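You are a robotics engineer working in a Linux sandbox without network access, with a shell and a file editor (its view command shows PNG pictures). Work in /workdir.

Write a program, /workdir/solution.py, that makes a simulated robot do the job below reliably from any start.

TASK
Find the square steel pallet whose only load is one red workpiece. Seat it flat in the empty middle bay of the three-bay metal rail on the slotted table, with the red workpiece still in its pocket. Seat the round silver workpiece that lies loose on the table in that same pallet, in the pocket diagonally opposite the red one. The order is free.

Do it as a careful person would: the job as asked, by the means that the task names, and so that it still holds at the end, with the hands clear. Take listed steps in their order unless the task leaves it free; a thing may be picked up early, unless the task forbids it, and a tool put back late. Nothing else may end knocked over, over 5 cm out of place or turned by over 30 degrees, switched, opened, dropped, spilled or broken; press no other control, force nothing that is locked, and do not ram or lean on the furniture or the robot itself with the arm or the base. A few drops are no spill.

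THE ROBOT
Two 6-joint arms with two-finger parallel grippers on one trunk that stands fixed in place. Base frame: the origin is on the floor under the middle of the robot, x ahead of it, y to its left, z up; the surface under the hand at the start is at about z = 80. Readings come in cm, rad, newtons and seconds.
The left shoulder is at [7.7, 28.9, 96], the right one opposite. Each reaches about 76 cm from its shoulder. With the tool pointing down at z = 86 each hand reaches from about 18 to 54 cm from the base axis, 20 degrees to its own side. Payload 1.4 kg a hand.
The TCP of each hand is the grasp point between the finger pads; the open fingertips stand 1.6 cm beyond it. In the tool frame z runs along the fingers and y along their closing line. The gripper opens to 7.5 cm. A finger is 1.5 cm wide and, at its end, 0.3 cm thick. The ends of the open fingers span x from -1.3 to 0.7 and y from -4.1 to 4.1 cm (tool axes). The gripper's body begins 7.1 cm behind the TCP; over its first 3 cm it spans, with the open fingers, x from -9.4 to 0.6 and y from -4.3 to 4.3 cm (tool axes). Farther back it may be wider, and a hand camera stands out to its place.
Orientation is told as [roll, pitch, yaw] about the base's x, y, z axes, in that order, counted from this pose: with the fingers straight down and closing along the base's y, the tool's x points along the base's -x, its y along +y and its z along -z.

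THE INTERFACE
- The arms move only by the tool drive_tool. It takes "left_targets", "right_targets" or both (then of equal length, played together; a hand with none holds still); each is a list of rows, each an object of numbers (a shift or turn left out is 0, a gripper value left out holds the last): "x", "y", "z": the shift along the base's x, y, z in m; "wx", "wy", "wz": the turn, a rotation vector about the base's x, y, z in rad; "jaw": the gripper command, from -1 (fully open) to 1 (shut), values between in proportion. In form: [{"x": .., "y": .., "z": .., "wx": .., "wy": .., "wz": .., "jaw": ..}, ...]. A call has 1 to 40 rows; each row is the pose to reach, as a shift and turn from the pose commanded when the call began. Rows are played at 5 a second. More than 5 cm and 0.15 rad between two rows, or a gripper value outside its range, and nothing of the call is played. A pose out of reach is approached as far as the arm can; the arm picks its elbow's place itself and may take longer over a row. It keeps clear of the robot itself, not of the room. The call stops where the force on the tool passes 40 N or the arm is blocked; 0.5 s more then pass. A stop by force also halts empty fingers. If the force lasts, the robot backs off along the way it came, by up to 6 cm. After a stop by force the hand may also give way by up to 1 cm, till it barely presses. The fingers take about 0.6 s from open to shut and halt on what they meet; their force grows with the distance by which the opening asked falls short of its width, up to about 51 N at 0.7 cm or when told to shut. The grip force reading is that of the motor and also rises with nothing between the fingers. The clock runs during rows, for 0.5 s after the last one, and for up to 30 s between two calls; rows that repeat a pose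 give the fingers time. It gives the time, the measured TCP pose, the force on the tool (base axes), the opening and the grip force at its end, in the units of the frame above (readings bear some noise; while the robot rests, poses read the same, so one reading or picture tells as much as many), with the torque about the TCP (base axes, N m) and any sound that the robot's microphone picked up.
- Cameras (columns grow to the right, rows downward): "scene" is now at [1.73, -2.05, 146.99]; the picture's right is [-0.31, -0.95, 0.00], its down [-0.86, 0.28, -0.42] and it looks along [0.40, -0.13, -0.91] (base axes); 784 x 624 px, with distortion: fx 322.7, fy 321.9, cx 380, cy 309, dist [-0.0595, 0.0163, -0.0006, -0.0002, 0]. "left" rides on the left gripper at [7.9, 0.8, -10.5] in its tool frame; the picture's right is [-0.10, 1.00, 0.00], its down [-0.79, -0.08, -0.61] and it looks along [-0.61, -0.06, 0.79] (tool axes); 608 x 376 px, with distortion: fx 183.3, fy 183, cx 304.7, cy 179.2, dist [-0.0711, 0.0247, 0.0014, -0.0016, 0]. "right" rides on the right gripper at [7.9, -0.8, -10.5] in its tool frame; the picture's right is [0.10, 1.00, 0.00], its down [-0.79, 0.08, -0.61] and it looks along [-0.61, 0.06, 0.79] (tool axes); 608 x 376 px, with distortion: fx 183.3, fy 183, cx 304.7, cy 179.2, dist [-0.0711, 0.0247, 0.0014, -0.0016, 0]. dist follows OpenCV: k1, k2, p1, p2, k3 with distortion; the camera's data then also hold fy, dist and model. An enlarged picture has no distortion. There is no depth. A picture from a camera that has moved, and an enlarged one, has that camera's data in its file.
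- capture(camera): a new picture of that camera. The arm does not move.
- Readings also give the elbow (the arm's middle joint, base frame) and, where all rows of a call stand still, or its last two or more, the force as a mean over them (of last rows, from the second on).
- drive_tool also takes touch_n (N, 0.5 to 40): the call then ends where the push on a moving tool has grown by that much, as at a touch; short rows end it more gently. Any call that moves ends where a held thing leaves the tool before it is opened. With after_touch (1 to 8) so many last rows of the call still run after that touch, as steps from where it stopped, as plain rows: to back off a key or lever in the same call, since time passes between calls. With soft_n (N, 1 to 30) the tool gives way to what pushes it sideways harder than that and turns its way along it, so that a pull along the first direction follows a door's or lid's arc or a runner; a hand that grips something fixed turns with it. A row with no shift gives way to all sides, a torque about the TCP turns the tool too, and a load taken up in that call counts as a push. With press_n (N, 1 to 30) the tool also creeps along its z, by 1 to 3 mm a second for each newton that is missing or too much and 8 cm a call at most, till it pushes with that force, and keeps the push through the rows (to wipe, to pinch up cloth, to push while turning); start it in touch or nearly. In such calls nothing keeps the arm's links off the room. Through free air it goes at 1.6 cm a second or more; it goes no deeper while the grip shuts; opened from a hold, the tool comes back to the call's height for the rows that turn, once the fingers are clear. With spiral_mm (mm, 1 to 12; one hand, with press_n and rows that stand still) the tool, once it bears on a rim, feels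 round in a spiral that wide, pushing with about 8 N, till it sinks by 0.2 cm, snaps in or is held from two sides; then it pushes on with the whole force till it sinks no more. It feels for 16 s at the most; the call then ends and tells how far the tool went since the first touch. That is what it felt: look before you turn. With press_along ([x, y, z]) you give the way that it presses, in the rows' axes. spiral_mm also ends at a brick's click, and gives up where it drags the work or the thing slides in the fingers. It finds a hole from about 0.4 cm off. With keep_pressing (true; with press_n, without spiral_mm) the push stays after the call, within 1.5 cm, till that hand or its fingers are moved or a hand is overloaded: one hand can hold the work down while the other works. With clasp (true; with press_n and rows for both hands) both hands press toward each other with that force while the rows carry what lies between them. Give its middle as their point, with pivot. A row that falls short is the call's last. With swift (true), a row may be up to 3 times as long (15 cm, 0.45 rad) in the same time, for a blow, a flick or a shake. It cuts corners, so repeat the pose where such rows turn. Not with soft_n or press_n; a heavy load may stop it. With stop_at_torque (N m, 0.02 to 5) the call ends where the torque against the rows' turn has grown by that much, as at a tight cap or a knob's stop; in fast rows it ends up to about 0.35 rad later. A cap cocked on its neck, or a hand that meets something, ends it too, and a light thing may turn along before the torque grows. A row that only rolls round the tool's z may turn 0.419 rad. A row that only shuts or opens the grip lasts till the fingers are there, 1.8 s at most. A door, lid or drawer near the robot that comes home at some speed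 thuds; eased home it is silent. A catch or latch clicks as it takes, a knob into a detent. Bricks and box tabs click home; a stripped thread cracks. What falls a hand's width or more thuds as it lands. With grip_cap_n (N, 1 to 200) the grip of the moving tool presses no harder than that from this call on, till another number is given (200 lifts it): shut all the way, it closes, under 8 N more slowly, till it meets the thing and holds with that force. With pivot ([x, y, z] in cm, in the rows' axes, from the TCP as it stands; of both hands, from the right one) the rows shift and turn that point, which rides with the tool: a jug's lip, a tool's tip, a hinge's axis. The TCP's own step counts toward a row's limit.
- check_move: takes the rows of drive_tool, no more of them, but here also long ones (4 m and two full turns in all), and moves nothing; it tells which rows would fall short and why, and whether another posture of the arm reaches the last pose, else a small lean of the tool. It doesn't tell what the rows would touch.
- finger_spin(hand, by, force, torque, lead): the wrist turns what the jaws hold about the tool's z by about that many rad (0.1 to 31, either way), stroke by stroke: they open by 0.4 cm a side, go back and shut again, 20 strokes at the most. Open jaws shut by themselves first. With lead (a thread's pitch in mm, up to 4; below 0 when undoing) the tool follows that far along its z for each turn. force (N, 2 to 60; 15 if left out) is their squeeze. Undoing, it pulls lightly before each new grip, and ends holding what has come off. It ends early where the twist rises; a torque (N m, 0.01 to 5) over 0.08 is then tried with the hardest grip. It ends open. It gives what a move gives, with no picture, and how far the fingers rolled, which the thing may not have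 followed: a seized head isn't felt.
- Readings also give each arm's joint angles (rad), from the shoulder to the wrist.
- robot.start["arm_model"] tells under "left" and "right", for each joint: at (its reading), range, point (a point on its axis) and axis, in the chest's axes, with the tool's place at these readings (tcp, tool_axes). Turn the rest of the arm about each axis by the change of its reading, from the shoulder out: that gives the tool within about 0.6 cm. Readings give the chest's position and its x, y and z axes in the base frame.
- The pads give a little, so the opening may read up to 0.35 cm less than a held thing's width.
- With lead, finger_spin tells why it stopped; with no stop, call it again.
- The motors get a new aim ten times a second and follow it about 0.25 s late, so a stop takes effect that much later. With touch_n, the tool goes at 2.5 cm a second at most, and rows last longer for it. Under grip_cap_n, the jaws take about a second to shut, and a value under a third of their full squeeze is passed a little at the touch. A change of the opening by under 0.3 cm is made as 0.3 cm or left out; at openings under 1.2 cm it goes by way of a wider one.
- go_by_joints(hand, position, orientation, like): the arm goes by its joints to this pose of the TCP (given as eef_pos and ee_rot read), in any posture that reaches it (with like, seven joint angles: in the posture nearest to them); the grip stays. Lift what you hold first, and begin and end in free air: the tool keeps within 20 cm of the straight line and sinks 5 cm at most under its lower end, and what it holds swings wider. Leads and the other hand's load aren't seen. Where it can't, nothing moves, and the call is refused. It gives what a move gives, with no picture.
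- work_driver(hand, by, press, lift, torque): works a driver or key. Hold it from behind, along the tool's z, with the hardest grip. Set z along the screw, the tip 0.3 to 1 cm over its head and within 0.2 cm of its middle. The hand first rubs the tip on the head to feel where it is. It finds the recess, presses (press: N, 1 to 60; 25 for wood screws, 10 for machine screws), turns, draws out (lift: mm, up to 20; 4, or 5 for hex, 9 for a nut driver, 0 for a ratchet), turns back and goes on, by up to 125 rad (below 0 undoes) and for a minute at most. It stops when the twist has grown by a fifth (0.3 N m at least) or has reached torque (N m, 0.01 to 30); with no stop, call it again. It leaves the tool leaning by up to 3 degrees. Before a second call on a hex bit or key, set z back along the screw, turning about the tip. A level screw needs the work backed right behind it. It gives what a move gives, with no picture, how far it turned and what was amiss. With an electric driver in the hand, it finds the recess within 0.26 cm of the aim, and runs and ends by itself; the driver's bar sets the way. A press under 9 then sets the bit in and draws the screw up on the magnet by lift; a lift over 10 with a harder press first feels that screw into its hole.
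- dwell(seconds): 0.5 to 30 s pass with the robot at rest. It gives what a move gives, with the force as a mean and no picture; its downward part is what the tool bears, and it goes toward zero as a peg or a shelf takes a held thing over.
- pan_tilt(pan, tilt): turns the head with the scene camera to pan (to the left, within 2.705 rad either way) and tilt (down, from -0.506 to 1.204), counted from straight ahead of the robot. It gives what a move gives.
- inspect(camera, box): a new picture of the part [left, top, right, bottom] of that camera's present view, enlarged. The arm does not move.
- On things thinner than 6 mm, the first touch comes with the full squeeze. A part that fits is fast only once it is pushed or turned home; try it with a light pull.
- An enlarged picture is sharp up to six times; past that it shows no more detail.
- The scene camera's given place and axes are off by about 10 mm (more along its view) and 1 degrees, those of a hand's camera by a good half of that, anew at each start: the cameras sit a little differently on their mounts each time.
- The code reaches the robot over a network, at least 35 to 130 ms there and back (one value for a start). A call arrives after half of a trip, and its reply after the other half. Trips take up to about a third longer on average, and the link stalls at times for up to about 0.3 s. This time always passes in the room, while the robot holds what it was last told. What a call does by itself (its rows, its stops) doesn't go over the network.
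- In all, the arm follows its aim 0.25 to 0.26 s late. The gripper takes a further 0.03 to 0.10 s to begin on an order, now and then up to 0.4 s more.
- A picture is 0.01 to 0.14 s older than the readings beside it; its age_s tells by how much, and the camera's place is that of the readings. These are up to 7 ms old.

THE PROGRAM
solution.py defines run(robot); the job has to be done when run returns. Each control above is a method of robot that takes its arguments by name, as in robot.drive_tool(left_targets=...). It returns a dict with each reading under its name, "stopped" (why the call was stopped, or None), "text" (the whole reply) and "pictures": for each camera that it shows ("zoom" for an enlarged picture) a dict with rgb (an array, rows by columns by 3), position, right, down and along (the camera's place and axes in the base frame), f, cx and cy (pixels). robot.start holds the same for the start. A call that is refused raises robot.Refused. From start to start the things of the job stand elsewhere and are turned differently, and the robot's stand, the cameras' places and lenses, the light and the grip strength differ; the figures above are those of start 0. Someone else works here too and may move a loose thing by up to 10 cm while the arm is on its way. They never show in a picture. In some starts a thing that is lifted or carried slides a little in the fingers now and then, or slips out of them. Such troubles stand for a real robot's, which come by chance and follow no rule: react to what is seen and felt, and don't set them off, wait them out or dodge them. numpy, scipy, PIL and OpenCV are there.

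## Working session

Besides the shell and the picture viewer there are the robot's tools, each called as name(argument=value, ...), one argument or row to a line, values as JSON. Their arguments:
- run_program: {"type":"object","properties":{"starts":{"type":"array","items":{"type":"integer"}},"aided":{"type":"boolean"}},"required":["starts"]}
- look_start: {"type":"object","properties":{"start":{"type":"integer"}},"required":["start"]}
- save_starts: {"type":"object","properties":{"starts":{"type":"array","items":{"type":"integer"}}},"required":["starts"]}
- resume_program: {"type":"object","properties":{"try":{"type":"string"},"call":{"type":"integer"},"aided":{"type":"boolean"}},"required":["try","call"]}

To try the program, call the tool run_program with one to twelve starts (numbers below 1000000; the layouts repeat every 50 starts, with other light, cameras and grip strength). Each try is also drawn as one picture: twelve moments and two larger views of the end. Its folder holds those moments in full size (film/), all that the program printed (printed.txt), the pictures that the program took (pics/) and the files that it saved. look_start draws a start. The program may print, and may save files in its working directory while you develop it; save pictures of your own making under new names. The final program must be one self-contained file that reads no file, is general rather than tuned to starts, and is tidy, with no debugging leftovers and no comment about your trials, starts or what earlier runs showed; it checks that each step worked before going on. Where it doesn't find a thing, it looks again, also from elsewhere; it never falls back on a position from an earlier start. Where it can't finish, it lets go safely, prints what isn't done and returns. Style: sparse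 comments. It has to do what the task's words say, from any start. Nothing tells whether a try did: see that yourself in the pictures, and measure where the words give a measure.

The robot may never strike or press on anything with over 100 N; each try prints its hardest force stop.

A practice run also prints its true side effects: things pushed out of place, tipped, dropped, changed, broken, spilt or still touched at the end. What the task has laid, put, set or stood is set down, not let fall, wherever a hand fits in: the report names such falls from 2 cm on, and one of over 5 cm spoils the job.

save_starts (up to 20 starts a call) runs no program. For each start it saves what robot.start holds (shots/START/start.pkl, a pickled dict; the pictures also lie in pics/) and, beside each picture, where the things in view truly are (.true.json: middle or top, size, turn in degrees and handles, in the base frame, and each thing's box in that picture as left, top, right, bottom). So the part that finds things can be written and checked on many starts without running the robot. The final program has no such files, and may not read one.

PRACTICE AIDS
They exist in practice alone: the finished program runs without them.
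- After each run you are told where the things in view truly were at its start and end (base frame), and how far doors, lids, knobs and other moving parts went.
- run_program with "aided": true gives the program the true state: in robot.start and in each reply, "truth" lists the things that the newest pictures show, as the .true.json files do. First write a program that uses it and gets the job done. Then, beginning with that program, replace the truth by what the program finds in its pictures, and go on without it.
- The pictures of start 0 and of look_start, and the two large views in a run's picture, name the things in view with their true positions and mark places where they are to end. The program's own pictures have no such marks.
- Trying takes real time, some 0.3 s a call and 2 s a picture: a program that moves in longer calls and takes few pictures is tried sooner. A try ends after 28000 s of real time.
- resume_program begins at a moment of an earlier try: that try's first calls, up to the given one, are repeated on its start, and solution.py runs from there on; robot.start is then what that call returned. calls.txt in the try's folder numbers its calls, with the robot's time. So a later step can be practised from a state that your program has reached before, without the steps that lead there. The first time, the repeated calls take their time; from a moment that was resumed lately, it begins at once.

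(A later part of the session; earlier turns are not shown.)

run_program(
  starts=[53,63,64,65],
)

```text
start 53: the program ran to its end; ended at 71 s after 52 calls; force stops 0; side effects: none; picture: runs/030_start53/film.png
truly, at the start (base frame, cm): steel pallet three middle [60.0, 1.0, 81.0], turned -90.0 degrees; middle rail bay top [60.0, 13.4, 80.3], turned -90.0 degrees; silver workpiece middle [42.9, 0.3, 81.2], turned -123.0 degrees; front left pocket of pallet three top [57.3, 3.7, 80.6], turned -90.0 degrees; steel pallet two middle [60.0, 25.8, 81.0], turned -90.0 degrees; red workpiece middle [62.7, -1.7, 81.8], turned -90.0 degrees
truly, at the end (base frame, cm): steel pallet three middle [59.8, 13.2, 81.0], turned -87.0 degrees; middle rail bay top [60.0, 13.4, 80.3], turned -90.0 degrees; silver workpiece middle [57.1, 15.8, 81.8], turned -97.0 degrees; front left pocket of pallet three top [57.0, 15.8, 80.6], turned -87.0 degrees; near arm right jaw middle [50.0, -46.9, 81.8], slid to -0.0 (shut -0.4, open 1.7); near arm wrist middle [53.8, -48.7, 86.6], turned to 2.0 degrees (shut -60.0, open 70.0); near arm left jaw middle [50.0, -50.5, 81.8], slid to -0.0 (shut -0.4, open 1.7); near arm forearm middle [60.8, -48.7, 95.0], turned to 48.0 degrees (shut -30.0, open 60.0); red air valve middle [46.5, -51.8, 75.1], turned to 0.0 degrees (shut 0.0, open 90.0); steel pallet two middle [60.0, 25.8, 81.0], turned -90.0 degrees; near arm upper link middle [66.5, -49.7, 95.7], turned to 0.0 degrees (shut -12.0, open 40.0)
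truly, parts that move: near arm right jaw slides from -4 (shut) to 17 (open) mm: -0 at the start, -0 to -0 on the way, -0 at the end; near arm wrist turns from -60 (shut) to 70 (open) degrees: 2 at the start, 2 to 2 on the way, 2 at the end; near arm left jaw slides from -4 (shut) to 17 (open) mm: -0 at the start, -0 to -0 on the way, -0 at the end; near arm forearm turns from -30 (shut) to 60 (open) degrees: 48 at the start, 48 to 48 on the way, 48 at the end; red air valve turns from 0 (shut) to 90 (open) degrees: 0 at the start, 0 to 0 on the way, 0 at the end; near arm upper link turns from -12 (shut) to 40 (open) degrees: 0 at the start, 0 to 0 on the way, 0 at the end
Done: the pallet lies in the middle bay with both workpieces in their pockets.

start 63: the program ran to its end; ended at 97 s after 71 calls; force stops 0; side effects: none; picture: runs/030_start63/film.png
truly, at the start (base frame, cm): steel pallet three middle [55.0, -9.0, 81.0], turned -90.0 degrees; middle rail bay top [55.0, 3.4, 80.3], turned -90.0 degrees; silver workpiece middle [33.9, 6.9, 81.2], turned -86.0 degrees; front left pocket of pallet three top [52.3, -6.3, 80.6], turned -90.0 degrees; steel pallet two middle [55.0, 15.8, 81.0], turned -90.0 degrees; red workpiece middle [57.7, -11.7, 81.8], turned -90.0 degrees
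truly, at the end (base frame, cm): steel pallet three middle [55.0, 3.5, 81.0], turned -91.0 degrees; middle rail bay top [55.0, 3.4, 80.3], turned -90.0 degrees; silver workpiece middle [52.3, 6.2, 81.8], turned -72.0 degrees; front left pocket of pallet three top [52.4, 6.3, 80.6], turned -91.0 degrees; near arm right jaw middle [45.0, -56.9, 81.8], slid to -0.0 (shut -0.4, open 1.7); near arm wrist middle [48.7, -58.7, 86.6], turned to 2.0 degrees (shut -60.0, open 70.0); steel pallet two middle [55.0, 15.8, 81.0], turned -90.0 degrees; near arm left jaw middle [45.0, -60.5, 81.8], slid to -0.0 (shut -0.4, open 1.7); near arm forearm middle [55.8, -58.7, 95.0], turned to 48.0 degrees (shut -30.0, open 60.0); red air valve middle [41.5, -61.9, 75.1], turned to 0.0 degrees (shut 0.0, open 90.0); near arm upper link middle [61.5, -59.7, 95.7], turned to 0.0 degrees (shut -12.0, open 40.0)
truly, parts that move: near arm right jaw slides from -4 (shut) to 17 (open) mm: -0 at the start, -0 to -0 on the way, -0 at the end; near arm wrist turns from -60 (shut) to 70 (open) degrees: 2 at the start, 2 to 2 on the way, 2 at the end; near arm left jaw slides from -4 (shut) to 17 (open) mm: -0 at the start, -0 to -0 on the way, -0 at the end; near arm forearm turns from -30 (shut) to 60 (open) degrees: 48 at the start, 48 to 48 on the way, 48 at the end; red air valve turns from 0 (shut) to 90 (open) degrees: 0 at the start, 0 to 0 on the way, 0 at the end; near arm upper link turns from -12 (shut) to 40 (open) degrees: 0 at the start, 0 to 0 on the way, 0 at the end
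Looking again: the left arm stopped (stopped in row 4 (left hand): the held thing left the tool; the commanded pose is now the measured one)
Done: the pallet lies in the middle bay with both workpieces in their pockets.

start 64: the program ran to its end; ended at 144 s after 109 calls; force stops 0; side effects: none; picture: runs/030_start64/film.png
truly, at the start (base frame, cm): steel pallet three middle [55.0, 1.0, 81.0], turned -90.0 degrees; middle rail bay top [55.0, 13.4, 80.3], turned -90.0 degrees; silver workpiece middle [41.9, -1.5, 81.2], turned 20.0 degrees; front left pocket of pallet three top [52.3, 3.7, 80.6], turned -90.0 degrees; steel pallet two middle [55.0, 25.8, 81.0], turned -90.0 degrees; red workpiece middle [57.7, -1.7, 81.8], turned -90.0 degrees
truly, at the end (base frame, cm): steel pallet three middle [55.0, 13.3, 81.0], turned -88.0 degrees; middle rail bay top [55.0, 13.4, 80.3], turned -90.0 degrees; silver workpiece middle [52.3, 16.0, 81.8], turned 40.0 degrees; front left pocket of pallet three top [52.2, 15.9, 80.6], turned -88.0 degrees; near arm right jaw middle [45.0, -46.9, 81.8], slid to -0.0 (shut -0.4, open 1.7); near arm wrist middle [48.8, -48.7, 86.6], turned to 2.0 degrees (shut -60.0, open 70.0); near arm left jaw middle [45.0, -50.5, 81.8], slid to -0.0 (shut -0.4, open 1.7); near arm forearm middle [55.8, -48.7, 95.0], turned to 48.0 degrees (shut -30.0, open 60.0); steel pallet two middle [55.0, 25.8, 81.0], turned -90.0 degrees; red air valve middle [41.5, -51.8, 75.1], turned to 0.0 degrees (shut 0.0, open 90.0); near arm upper link middle [61.5, -49.7, 95.7], turned to 0.0 degrees (shut -12.0, open 40.0); red workpiece middle [57.7, 10.6, 81.8], turned -93.0 degrees; near arm turret middle [62.6, -48.3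, 87.1], turned to 0.0 degrees (shut -110.0, open 12.0)
truly, parts that move: near arm right jaw slides from -4 (shut) to 17 (open) mm: -0 at the start, -0 to -0 on the way, -0 at the end; near arm wrist turns from -60 (shut) to 70 (open) degrees: 2 at the start, 2 to 2 on the way, 2 at the end; near arm left jaw slides from -4 (shut) to 17 (open) mm: -0 at the start, -0 to -0 on the way, -0 at the end; near arm forearm turns from -30 (shut) to 60 (open) degrees: 48 at the start, 48 to 48 on the way, 48 at the end; red air valve turns from 0 (shut) to 90 (open) degrees: 0 at the start, 0 to 0 on the way, 0 at the end; near arm upper link turns from -12 (shut) to 40 (open) degrees: 0 at the start, 0 to 0 on the way, 0 at the end; near arm turret turns from -110 (shut) to 12 (open) degrees: 0 at the start, 0 to 0 on the way, 0 at the end
Looking again: the left arm stopped (stopped in row 4 (left hand): the held thing left the tool; the commanded pose is now the measured one)
Looking again: the left arm stopped (stopped in row 6 (left hand): the held thing left the tool; the commanded pose is now the measured one)
Looking again: the left arm stopped (stopped in row 5 (left hand): the held thing left the tool; the commanded pose is now the measured one)
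Looking again: the hand camera does not show the silver workpiece where it should be
Done: the pallet lies in the middle bay with both workpieces in their pockets.

start 65: the program ran to its end; ended at 80 s after 63 calls; force stops 0; side effects: none; picture: runs/030_start65/film.png
truly, at the start (base frame, cm): steel pallet three middle [55.0, 1.0, 81.0], turned -90.0 degrees; middle rail bay top [55.0, 13.4, 80.3], turned -90.0 degrees; silver workpiece middle [34.7, 1.6, 81.2], turned -33.0 degrees; front left pocket of pallet three top [52.3, 3.7, 80.6], turned -90.0 degrees; steel pallet two middle [55.0, 25.8, 81.0], turned -90.0 degrees; red workpiece middle [57.7, -1.7, 81.8], turned -90.0 degrees; near arm right jaw middle [45.0, -46.9, 81.8], slid to -0.0 (shut -0.4, open 1.7); near arm wrist middle [48.7, -48.7, 86.6], turned to 2.0 degrees (shut -60.0, open 70.0); near arm forearm middle [55.8, -48.7, 95.0], turned to 48.0 degrees (shut -30.0, open 60.0); near arm left jaw middle [45.0, -50.5, 81.8], slid to -0.0 (shut -0.4, open 1.7)
truly, at the end (base frame, cm): steel pallet three middle [54.9, 13.5, 81.0], turned -91.0 degrees; middle rail bay top [55.0, 13.4, 80.3], turned -90.0 degrees; silver workpiece middle [52.4, 16.3, 81.8], turned -19.0 degrees; front left pocket of pallet three top [52.3, 16.3, 80.6], turned -91.0 degrees; near arm right jaw middle [45.0, -46.9, 81.8], slid to -0.0 (shut -0.4, open 1.7); near arm wrist middle [48.7, -48.7, 86.6], turned to 2.0 degrees (shut -60.0, open 70.0); near arm left jaw middle [45.0, -50.5, 81.8], slid to -0.0 (shut -0.4, open 1.7); near arm forearm middle [55.8, -48.7, 95.0], turned to 48.0 degrees (shut -30.0, open 60.0); steel pallet two middle [55.0, 25.8, 81.0], turned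 -90.0 degrees; red air valve middle [41.5, -51.9, 75.1], turned to 0.0 degrees (shut 0.0, open 90.0); near arm upper link middle [61.5, -49.7, 95.7], turned to 0.0 degrees (shut -12.0, open 40.0); near arm turret middle [62.6, -48.4, 87.1], turned to 0.0 degrees (shut -110.0, open 12.0); red workpiece middle [57.6, 10.8, 81.8], turned -91.0 degrees
truly, parts that move: near arm right jaw slides from -4 (shut) to 17 (open) mm: -0 at the start, -0 to -0 on the way, -0 at the end; near arm wrist turns from -60 (shut) to 70 (open) degrees: 2 at the start, 2 to 2 on the way, 2 at the end; near arm forearm turns from -30 (shut) to 60 (open) degrees: 48 at the start, 48 to 48 on the way, 48 at the end; near arm left jaw slides from -4 (shut) to 17 (open) mm: -0 at the start, -0 to -0 on the way, -0 at the end; red air valve turns from 0 (shut) to 90 (open) degrees: 0 at the start, 0 to 0 on the way, 0 at the end; near arm upper link turns from -12 (shut) to 40 (open) degrees: 0 at the start, 0 to 0 on the way, 0 at the end; near arm turret turns from -110 (shut) to 12 (open) degrees: 0 at the start, 0 to 0 on the way, 0 at the end
Looking again: the hand camera does not show the silver workpiece where it should be
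Done: the pallet lies in the middle bay with both workpieces in their pockets.
```

run_program(
  starts=[71,75,85,87],
)

```text
start 71: the program ran to its end; ended at 73 s after 53 calls; force stops 0; side effects: none; picture: runs/031_start71/film.png
truly, at the start (base frame, cm): steel pallet three middle [55.0, -4.0, 81.0], turned -90.0 degrees; middle rail bay top [55.0, 8.4, 80.3], turned -90.0 degrees; silver workpiece middle [37.4, 15.8, 81.2], turned 177.0 degrees; front left pocket of pallet three top [52.3, -1.3, 80.6], turned -90.0 degrees; near arm right jaw middle [45.0, -51.9, 81.8], slid to -0.0 (shut -0.4, open 1.7); near arm wrist middle [48.8, -53.7, 86.6], turned to 2.0 degrees (shut -60.0, open 70.0); near arm left jaw middle [45.0, -55.5, 81.8], slid to -0.0 (shut -0.4, open 1.7); near arm forearm middle [55.8, -53.7, 95.0], turned to 48.0 degrees (shut -30.0, open 60.0); red air valve middle [41.5, -56.8, 75.1], turned to 0.0 degrees (shut 0.0, open 90.0); steel pallet two middle [55.0, 20.8, 81.0], turned -90.0 degrees; near arm upper link middle [61.5, -54.7, 95.7], turned to 0.0 degrees (shut -12.0, open 40.0); near arm turret middle [62.6, -53.3, 87.1], turned to 0.0 degrees (shut -110.0, open 12.0); red workpiece middle [57.7, -6.7, 81.8], turned -90.0 degrees
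truly, at the end (base frame, cm): steel pallet three middle [54.7, 8.2, 81.0], turned -91.0 degrees; middle rail bay top [55.0, 8.4, 80.3], turned -90.0 degrees; silver workpiece middle [52.2, 10.9, 81.8], turned 179.0 degrees; front left pocket of pallet three top [52.1, 11.0, 80.6], turned -91.0 degrees; near arm right jaw middle [45.0, -51.9, 81.8], slid to -0.0 (shut -0.4, open 1.7); near arm wrist middle [48.8, -53.7, 86.6], turned to 2.0 degrees (shut -60.0, open 70.0); near arm left jaw middle [45.0, -55.5, 81.8], slid to -0.0 (shut -0.4, open 1.7); near arm forearm middle [55.8, -53.7, 95.0], turned to 48.0 degrees (shut -30.0, open 60.0); steel pallet two middle [55.0, 20.8, 81.0], turned -90.0 degrees; red air valve middle [41.5, -56.8, 75.1], turned to 0.0 degrees (shut 0.0, open 90.0); near arm upper link middle [61.5, -54.7, 95.7], turned to 0.0 degrees (shut -12.0, open 40.0); near arm turret middle [62.6, -53.3, 87.1], turned to 0.0 degrees (shut -110.0, open 12.0)
truly, parts that move: near arm right jaw slides from -4 (shut) to 17 (open) mm: -0 at the start, -0 to -0 on the way, -0 at the end; near arm wrist turns from -60 (shut) to 70 (open) degrees: 2 at the start, 2 to 2 on the way, 2 at the end; near arm left jaw slides from -4 (shut) to 17 (open) mm: -0 at the start, -0 to -0 on the way, -0 at the end; near arm forearm turns from -30 (shut) to 60 (open) degrees: 48 at the start, 48 to 48 on the way, 48 at the end; red air valve turns from 0 (shut) to 90 (open) degrees: 0 at the start, 0 to 0 on the way, 0 at the end; near arm upper link turns from -12 (shut) to 40 (open) degrees: 0 at the start, 0 to 0 on the way, 0 at the end; near arm turret turns from -110 (shut) to 12 (open) degrees: 0 at the start, 0 to 0 on the way, 0 at the end
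Done: the pallet lies in the middle bay with both workpieces in their pockets.

start 75: the program ran to its end; ended at 79 s after 58 calls; force stops 0; side effects: none; picture: runs/031_start75/film.png
truly, at the start (base frame, cm): steel pallet three middle [55.0, 1.0, 81.0], turned -90.0 degrees; middle rail bay top [55.0, 13.4, 80.3], turned -90.0 degrees; silver workpiece middle [27.1, 13.3, 81.2], turned -86.0 degrees; front left pocket of pallet three top [52.3, 3.7, 80.6], turned -90.0 degrees; near arm right jaw middle [45.0, -46.9, 81.8], slid to -0.0 (shut -0.4, open 1.7); near arm wrist middle [48.7, -48.7, 86.6], turned to 2.0 degrees (shut -60.0, open 70.0); near arm left jaw middle [45.0, -50.5, 81.8], slid to -0.0 (shut -0.4, open 1.7); near arm forearm middle [55.8, -48.7, 95.0], turned to 48.0 degrees (shut -30.0, open 60.0); red air valve middle [41.5, -51.9, 75.1], turned to 0.0 degrees (shut 0.0, open 90.0); near arm upper link middle [61.5, -49.7, 95.7], turned to 0.0 degrees (shut -12.0, open 40.0); steel pallet two middle [55.0, 25.8, 81.0], turned -90.0 degrees; near arm turret middle [62.6, -48.4, 87.1], turned to 0.0 degrees (shut -110.0, open 12.0); red workpiece middle [57.7, -1.7, 81.8], turned -90.0 degrees
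truly, at the end (base frame, cm): steel pallet three middle [54.7, 13.8, 81.0], turned -91.0 degrees; middle rail bay top [55.0, 13.4, 80.3], turned -90.0 degrees; silver workpiece middle [52.2, 16.6, 81.8], turned -59.0 degrees; front left pocket of pallet three top [52.1, 16.5, 80.6], turned -91.0 degrees; near arm right jaw middle [45.0, -46.9, 81.8], slid to -0.0 (shut -0.4, open 1.7); near arm wrist middle [48.7, -48.7, 86.6], turned to 2.0 degrees (shut -60.0, open 70.0); near arm left jaw middle [45.0, -50.5, 81.8], slid to -0.0 (shut -0.4, open 1.7); near arm forearm middle [55.8, -48.7, 95.0], turned to 48.0 degrees (shut -30.0, open 60.0); steel pallet two middle [55.0, 25.8, 81.0], turned -90.0 degrees; red air valve middle [41.5, -51.9, 75.1], turned to 0.0 degrees (shut 0.0, open 90.0); near arm upper link middle [61.5, -49.7, 95.7], turned to 0.0 degrees (shut -12.0, open 40.0); near arm turret middle [62.6, -48.4, 87.1], turned to 0.0 degrees (shut -110.0, open 12.0); red workpiece middle [57.4, 11.1, 81.8], turned -91.0 degrees
truly, parts that move: near arm right jaw slides from -4 (shut) to 17 (open) mm: -0 at the start, -0 to -0 on the way, -0 at the end; near arm wrist turns from -60 (shut) to 70 (open) degrees: 2 at the start, 2 to 2 on the way, 2 at the end; near arm left jaw slides from -4 (shut) to 17 (open) mm: -0 at the start, -0 to -0 on the way, -0 at the end; near arm forearm turns from -30 (shut) to 60 (open) degrees: 48 at the start, 48 to 48 on the way, 48 at the end; red air valve turns from 0 (shut) to 90 (open) degrees: 0 at the start, 0 to 0 on the way, 0 at the end; near arm upper link turns from -12 (shut) to 40 (open) degrees: 0 at the start, 0 to 0 on the way, 0 at the end; near arm turret turns from -110 (shut) to 12 (open) degrees: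 0 at the start, 0 to 0 on the way, 0 at the end
Looking again: the hand camera does not show the silver workpiece where it should be
Done: the pallet lies in the middle bay with both workpieces in their pockets.

start 85: the program ran to its end; ended at 71 s after 52 calls; force stops 0; side effects: none; picture: runs/031_start85/film.png
truly, at the start (base frame, cm): steel pallet three middle [55.0, -4.0, 81.0], turned -90.0 degrees; middle rail bay top [55.0, 8.4, 80.3], turned -90.0 degrees; silver workpiece middle [42.4, 2.8, 81.2], turned 122.0 degrees; front left pocket of pallet three top [52.3, -1.3, 80.6], turned -90.0 degrees; steel pallet two middle [55.0, 20.8, 81.0], turned -90.0 degrees; red workpiece middle [57.7, -6.7, 81.8], turned -90.0 degrees
truly, at the end (base frame, cm): steel pallet three middle [54.6, 8.0, 81.0], turned -90.0 degrees; middle rail bay top [55.0, 8.4, 80.3], turned -90.0 degrees; silver workpiece middle [52.0, 10.7, 81.8], turned 136.0 degrees; front left pocket of pallet three top [51.9, 10.7, 80.6], turned -90.0 degrees; near arm right jaw middle [45.0, -51.9, 81.8], slid to -0.0 (shut -0.4, open 1.7); near arm wrist middle [48.7, -53.7, 86.6], turned to 2.0 degrees (shut -60.0, open 70.0); near arm left jaw middle [45.0, -55.5, 81.8], slid to -0.0 (shut -0.4, open 1.7); near arm forearm middle [55.8, -53.7, 95.0], turned to 48.0 degrees (shut -30.0, open 60.0); steel pallet two middle [55.0, 20.8, 81.0], turned -90.0 degrees; red air valve middle [41.5, -56.9, 75.1], turned to 0.0 degrees (shut 0.0, open 90.0); near arm upper link middle [61.5, -54.7, 95.7], turned to 0.0 degrees (shut -12.0, open 40.0); near arm turret middle [62.6, -53.4, 87.1], turned to 0.0 degrees (shut -110.0, open 12.0)
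truly, parts that move: near arm right jaw slides from -4 (shut) to 17 (open) mm: -0 at the start, -0 to -0 on the way, -0 at the end; near arm wrist turns from -60 (shut) to 70 (open) degrees: 2 at the start, 2 to 2 on the way, 2 at the end; near arm left jaw slides from -4 (shut) to 17 (open) mm: -0 at the start, -0 to -0 on the way, -0 at the end; near arm forearm turns from -30 (shut) to 60 (open) degrees: 48 at the start, 48 to 48 on the way, 48 at the end; red air valve turns from 0 (shut) to 90 (open) degrees: 0 at the start, 0 to 0 on the way, 0 at the end; near arm upper link turns from -12 (shut) to 40 (open) degrees: 0 at the start, 0 to 0 on the way, 0 at the end; near arm turret turns from -110 (shut) to 12 (open) degrees: 0 at the start, 0 to 0 on the way, 0 at the end
Done: the pallet lies in the middle bay with both workpieces in their pockets.

start 87: the program ran to its end; ended at 112 s after 85 calls; force stops 0; side effects: none; picture: runs/031_start87/film.png
truly, at the start (base frame, cm): steel pallet three middle [55.0, 1.0, 81.0], turned -90.0 degrees; middle rail bay top [55.0, 13.4, 80.3], turned -90.0 degrees; silver workpiece middle [40.2, 12.7, 81.2], turned -74.0 degrees; front left pocket of pallet three top [52.3, 3.7, 80.6], turned -90.0 degrees; steel pallet two middle [55.0, 25.8, 81.0], turned -90.0 degrees; red workpiece middle [57.7, -1.7, 81.8], turned -90.0 degrees
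truly, at the end (base frame, cm): steel pallet three middle [55.0, 13.6, 81.0], turned -90.0 degrees; middle rail bay top [55.0, 13.4, 80.3], turned -90.0 degrees; silver workpiece middle [52.4, 16.3, 81.8], turned -62.0 degrees; front left pocket of pallet three top [52.3, 16.3, 80.6], turned -90.0 degrees; near arm right jaw middle [45.0, -46.9, 81.8], slid to -0.0 (shut -0.4, open 1.7); near arm wrist middle [48.7, -48.7, 86.6], turned to 2.0 degrees (shut -60.0, open 70.0); near arm left jaw middle [45.0, -50.5, 81.8], slid to -0.0 (shut -0.4, open 1.7); near arm forearm middle [55.8, -48.7, 95.0], turned to 48.0 degrees (shut -30.0, open 60.0); steel pallet two middle [55.0, 25.8, 81.0], turned -90.0 degrees; red air valve middle [41.5, -51.9, 75.1], turned to 0.0 degrees (shut 0.0, open 90.0); near arm upper link middle [61.5, -49.7, 95.7], turned to 0.0 degrees (shut -12.0, open 40.0); near arm turret middle [62.6, -48.4, 87.1], turned to 0.0 degrees (shut -110.0, open 12.0); red workpiece middle [57.7, 11.0, 81.8], turned -88.0 degrees
truly, parts that move: near arm right jaw slides from -4 (shut) to 17 (open) mm: -0 at the start, -0 to -0 on the way, -0 at the end; near arm wrist turns from -60 (shut) to 70 (open) degrees: 2 at the start, 2 to 2 on the way, 2 at the end; near arm left jaw slides from -4 (shut) to 17 (open) mm: -0 at the start, -0 to -0 on the way, -0 at the end; near arm forearm turns from -30 (shut) to 60 (open) degrees: 48 at the start, 48 to 48 on the way, 48 at the end; red air valve turns from 0 (shut) to 90 (open) degrees: 0 at the start, 0 to 0 on the way, 0 at the end; near arm upper link turns from -12 (shut) to 40 (open) degrees: 0 at the start, 0 to 0 on the way, 0 at the end; near arm turret turns from -110 (shut) to 12 (open) degrees: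 0 at the start, 0 to 0 on the way, 0 at the end
Looking again: the hand camera does not show the silver workpiece where it should be
Looking again: the left arm stopped (stopped in row 7 (left hand): the held thing left the tool; the commanded pose is now the measured one)
Looking again: the left arm stopped (stopped in row 6 (left hand): the held thing left the tool; the commanded pose is now the measured one)
Done: the pallet lies in the middle bay with both workpieces in their pockets.
```

```bash
cd /workdir/runs; python3 -c "
from PIL import Image, ImageDraw
import glob
ds=sorted(glob.glob('030_*')+glob.glob('031_*'))
W,H=440,350
m=Image.new('RGB',(4*W,2*H))
for k,d in enumerate(ds):
    i=Image.open(sorted(glob.glob(d+'/pics/*_zoom.png'))[-1]).convert('RGB')
    i.thumbnail((W,H)); ImageDraw.Draw(i).text((4,4),d,fill=(0,0,255)); m.paste(i,((k%4)*W,(k//4)*H))
m.save('/workdir/pics/m1.png')
"; cd /workdir; md5sum solution.py runs/031_start87/solution.py; grep -n "open(\|import \|truth\|imwrite\|\.save(" solution.py; grep -c "held thing left" runs/02[67]_*/printed.txt runs/03[01]_*/printed.txt | awk -F: '{n+=$2; t+=($2>0)} END{print n" slips in "t" tries"}'; grep -l "does not show the silver" runs/02[67]_*/printed.txt runs/03[01]_*/printed.txt
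```

```text
ea29bab56703badd1ad61a2090078786  solution.py
ea29bab56703badd1ad61a2090078786  runs/031_start87/solution.py
6:import contextlib
7:import itertools
9:import cv2
10:import numpy as np
11:from scipy.spatial import ConvexHull
12:from scipy.spatial.transform import Rotation
15 slips in 10 tries
runs/027_start47/printed.txt
runs/030_start64/printed.txt
runs/030_start65/printed.txt
runs/031_start75/printed.txt
runs/031_start87/printed.txt
```

View /workdir/pics/m1.png

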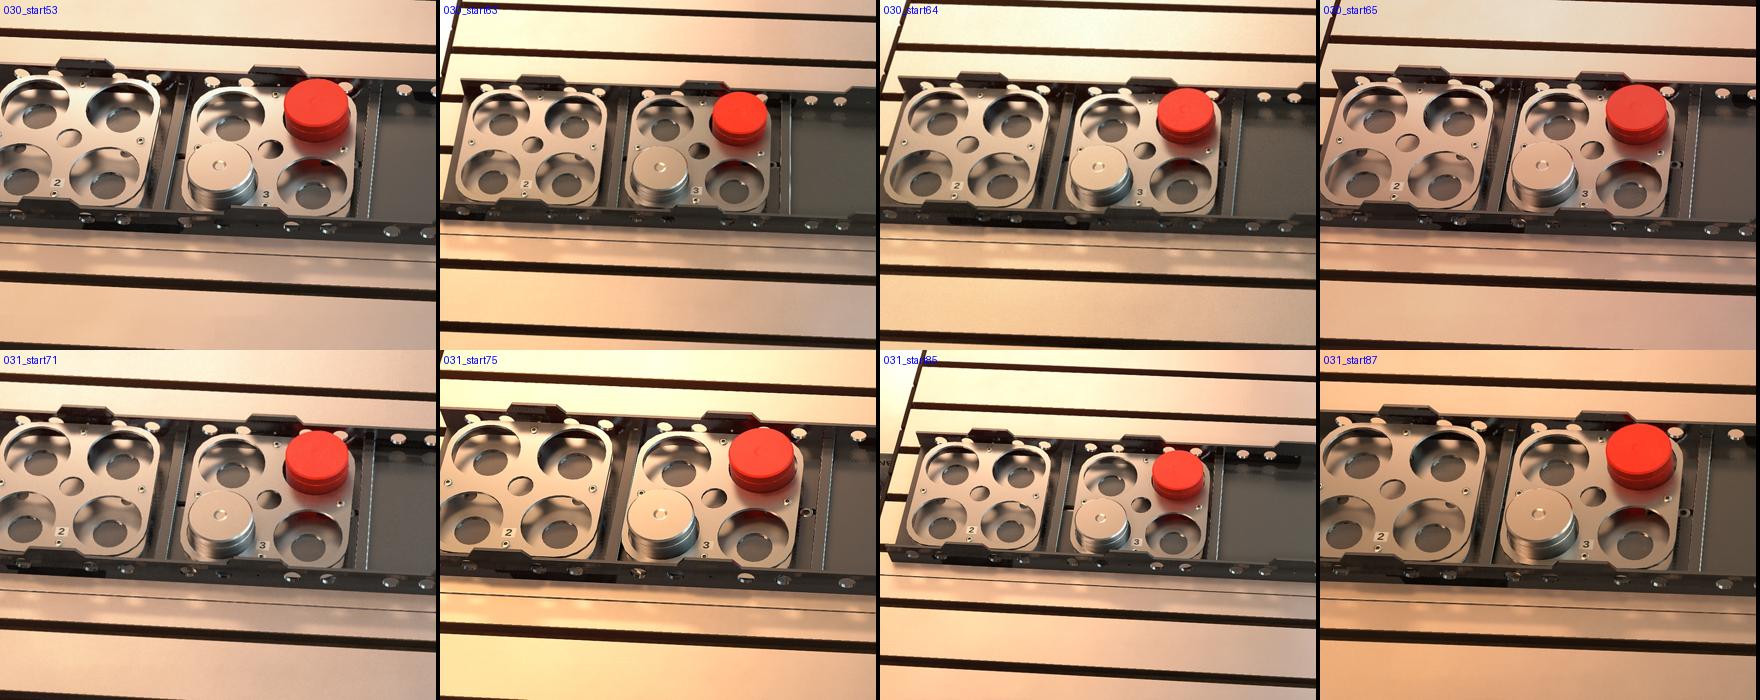

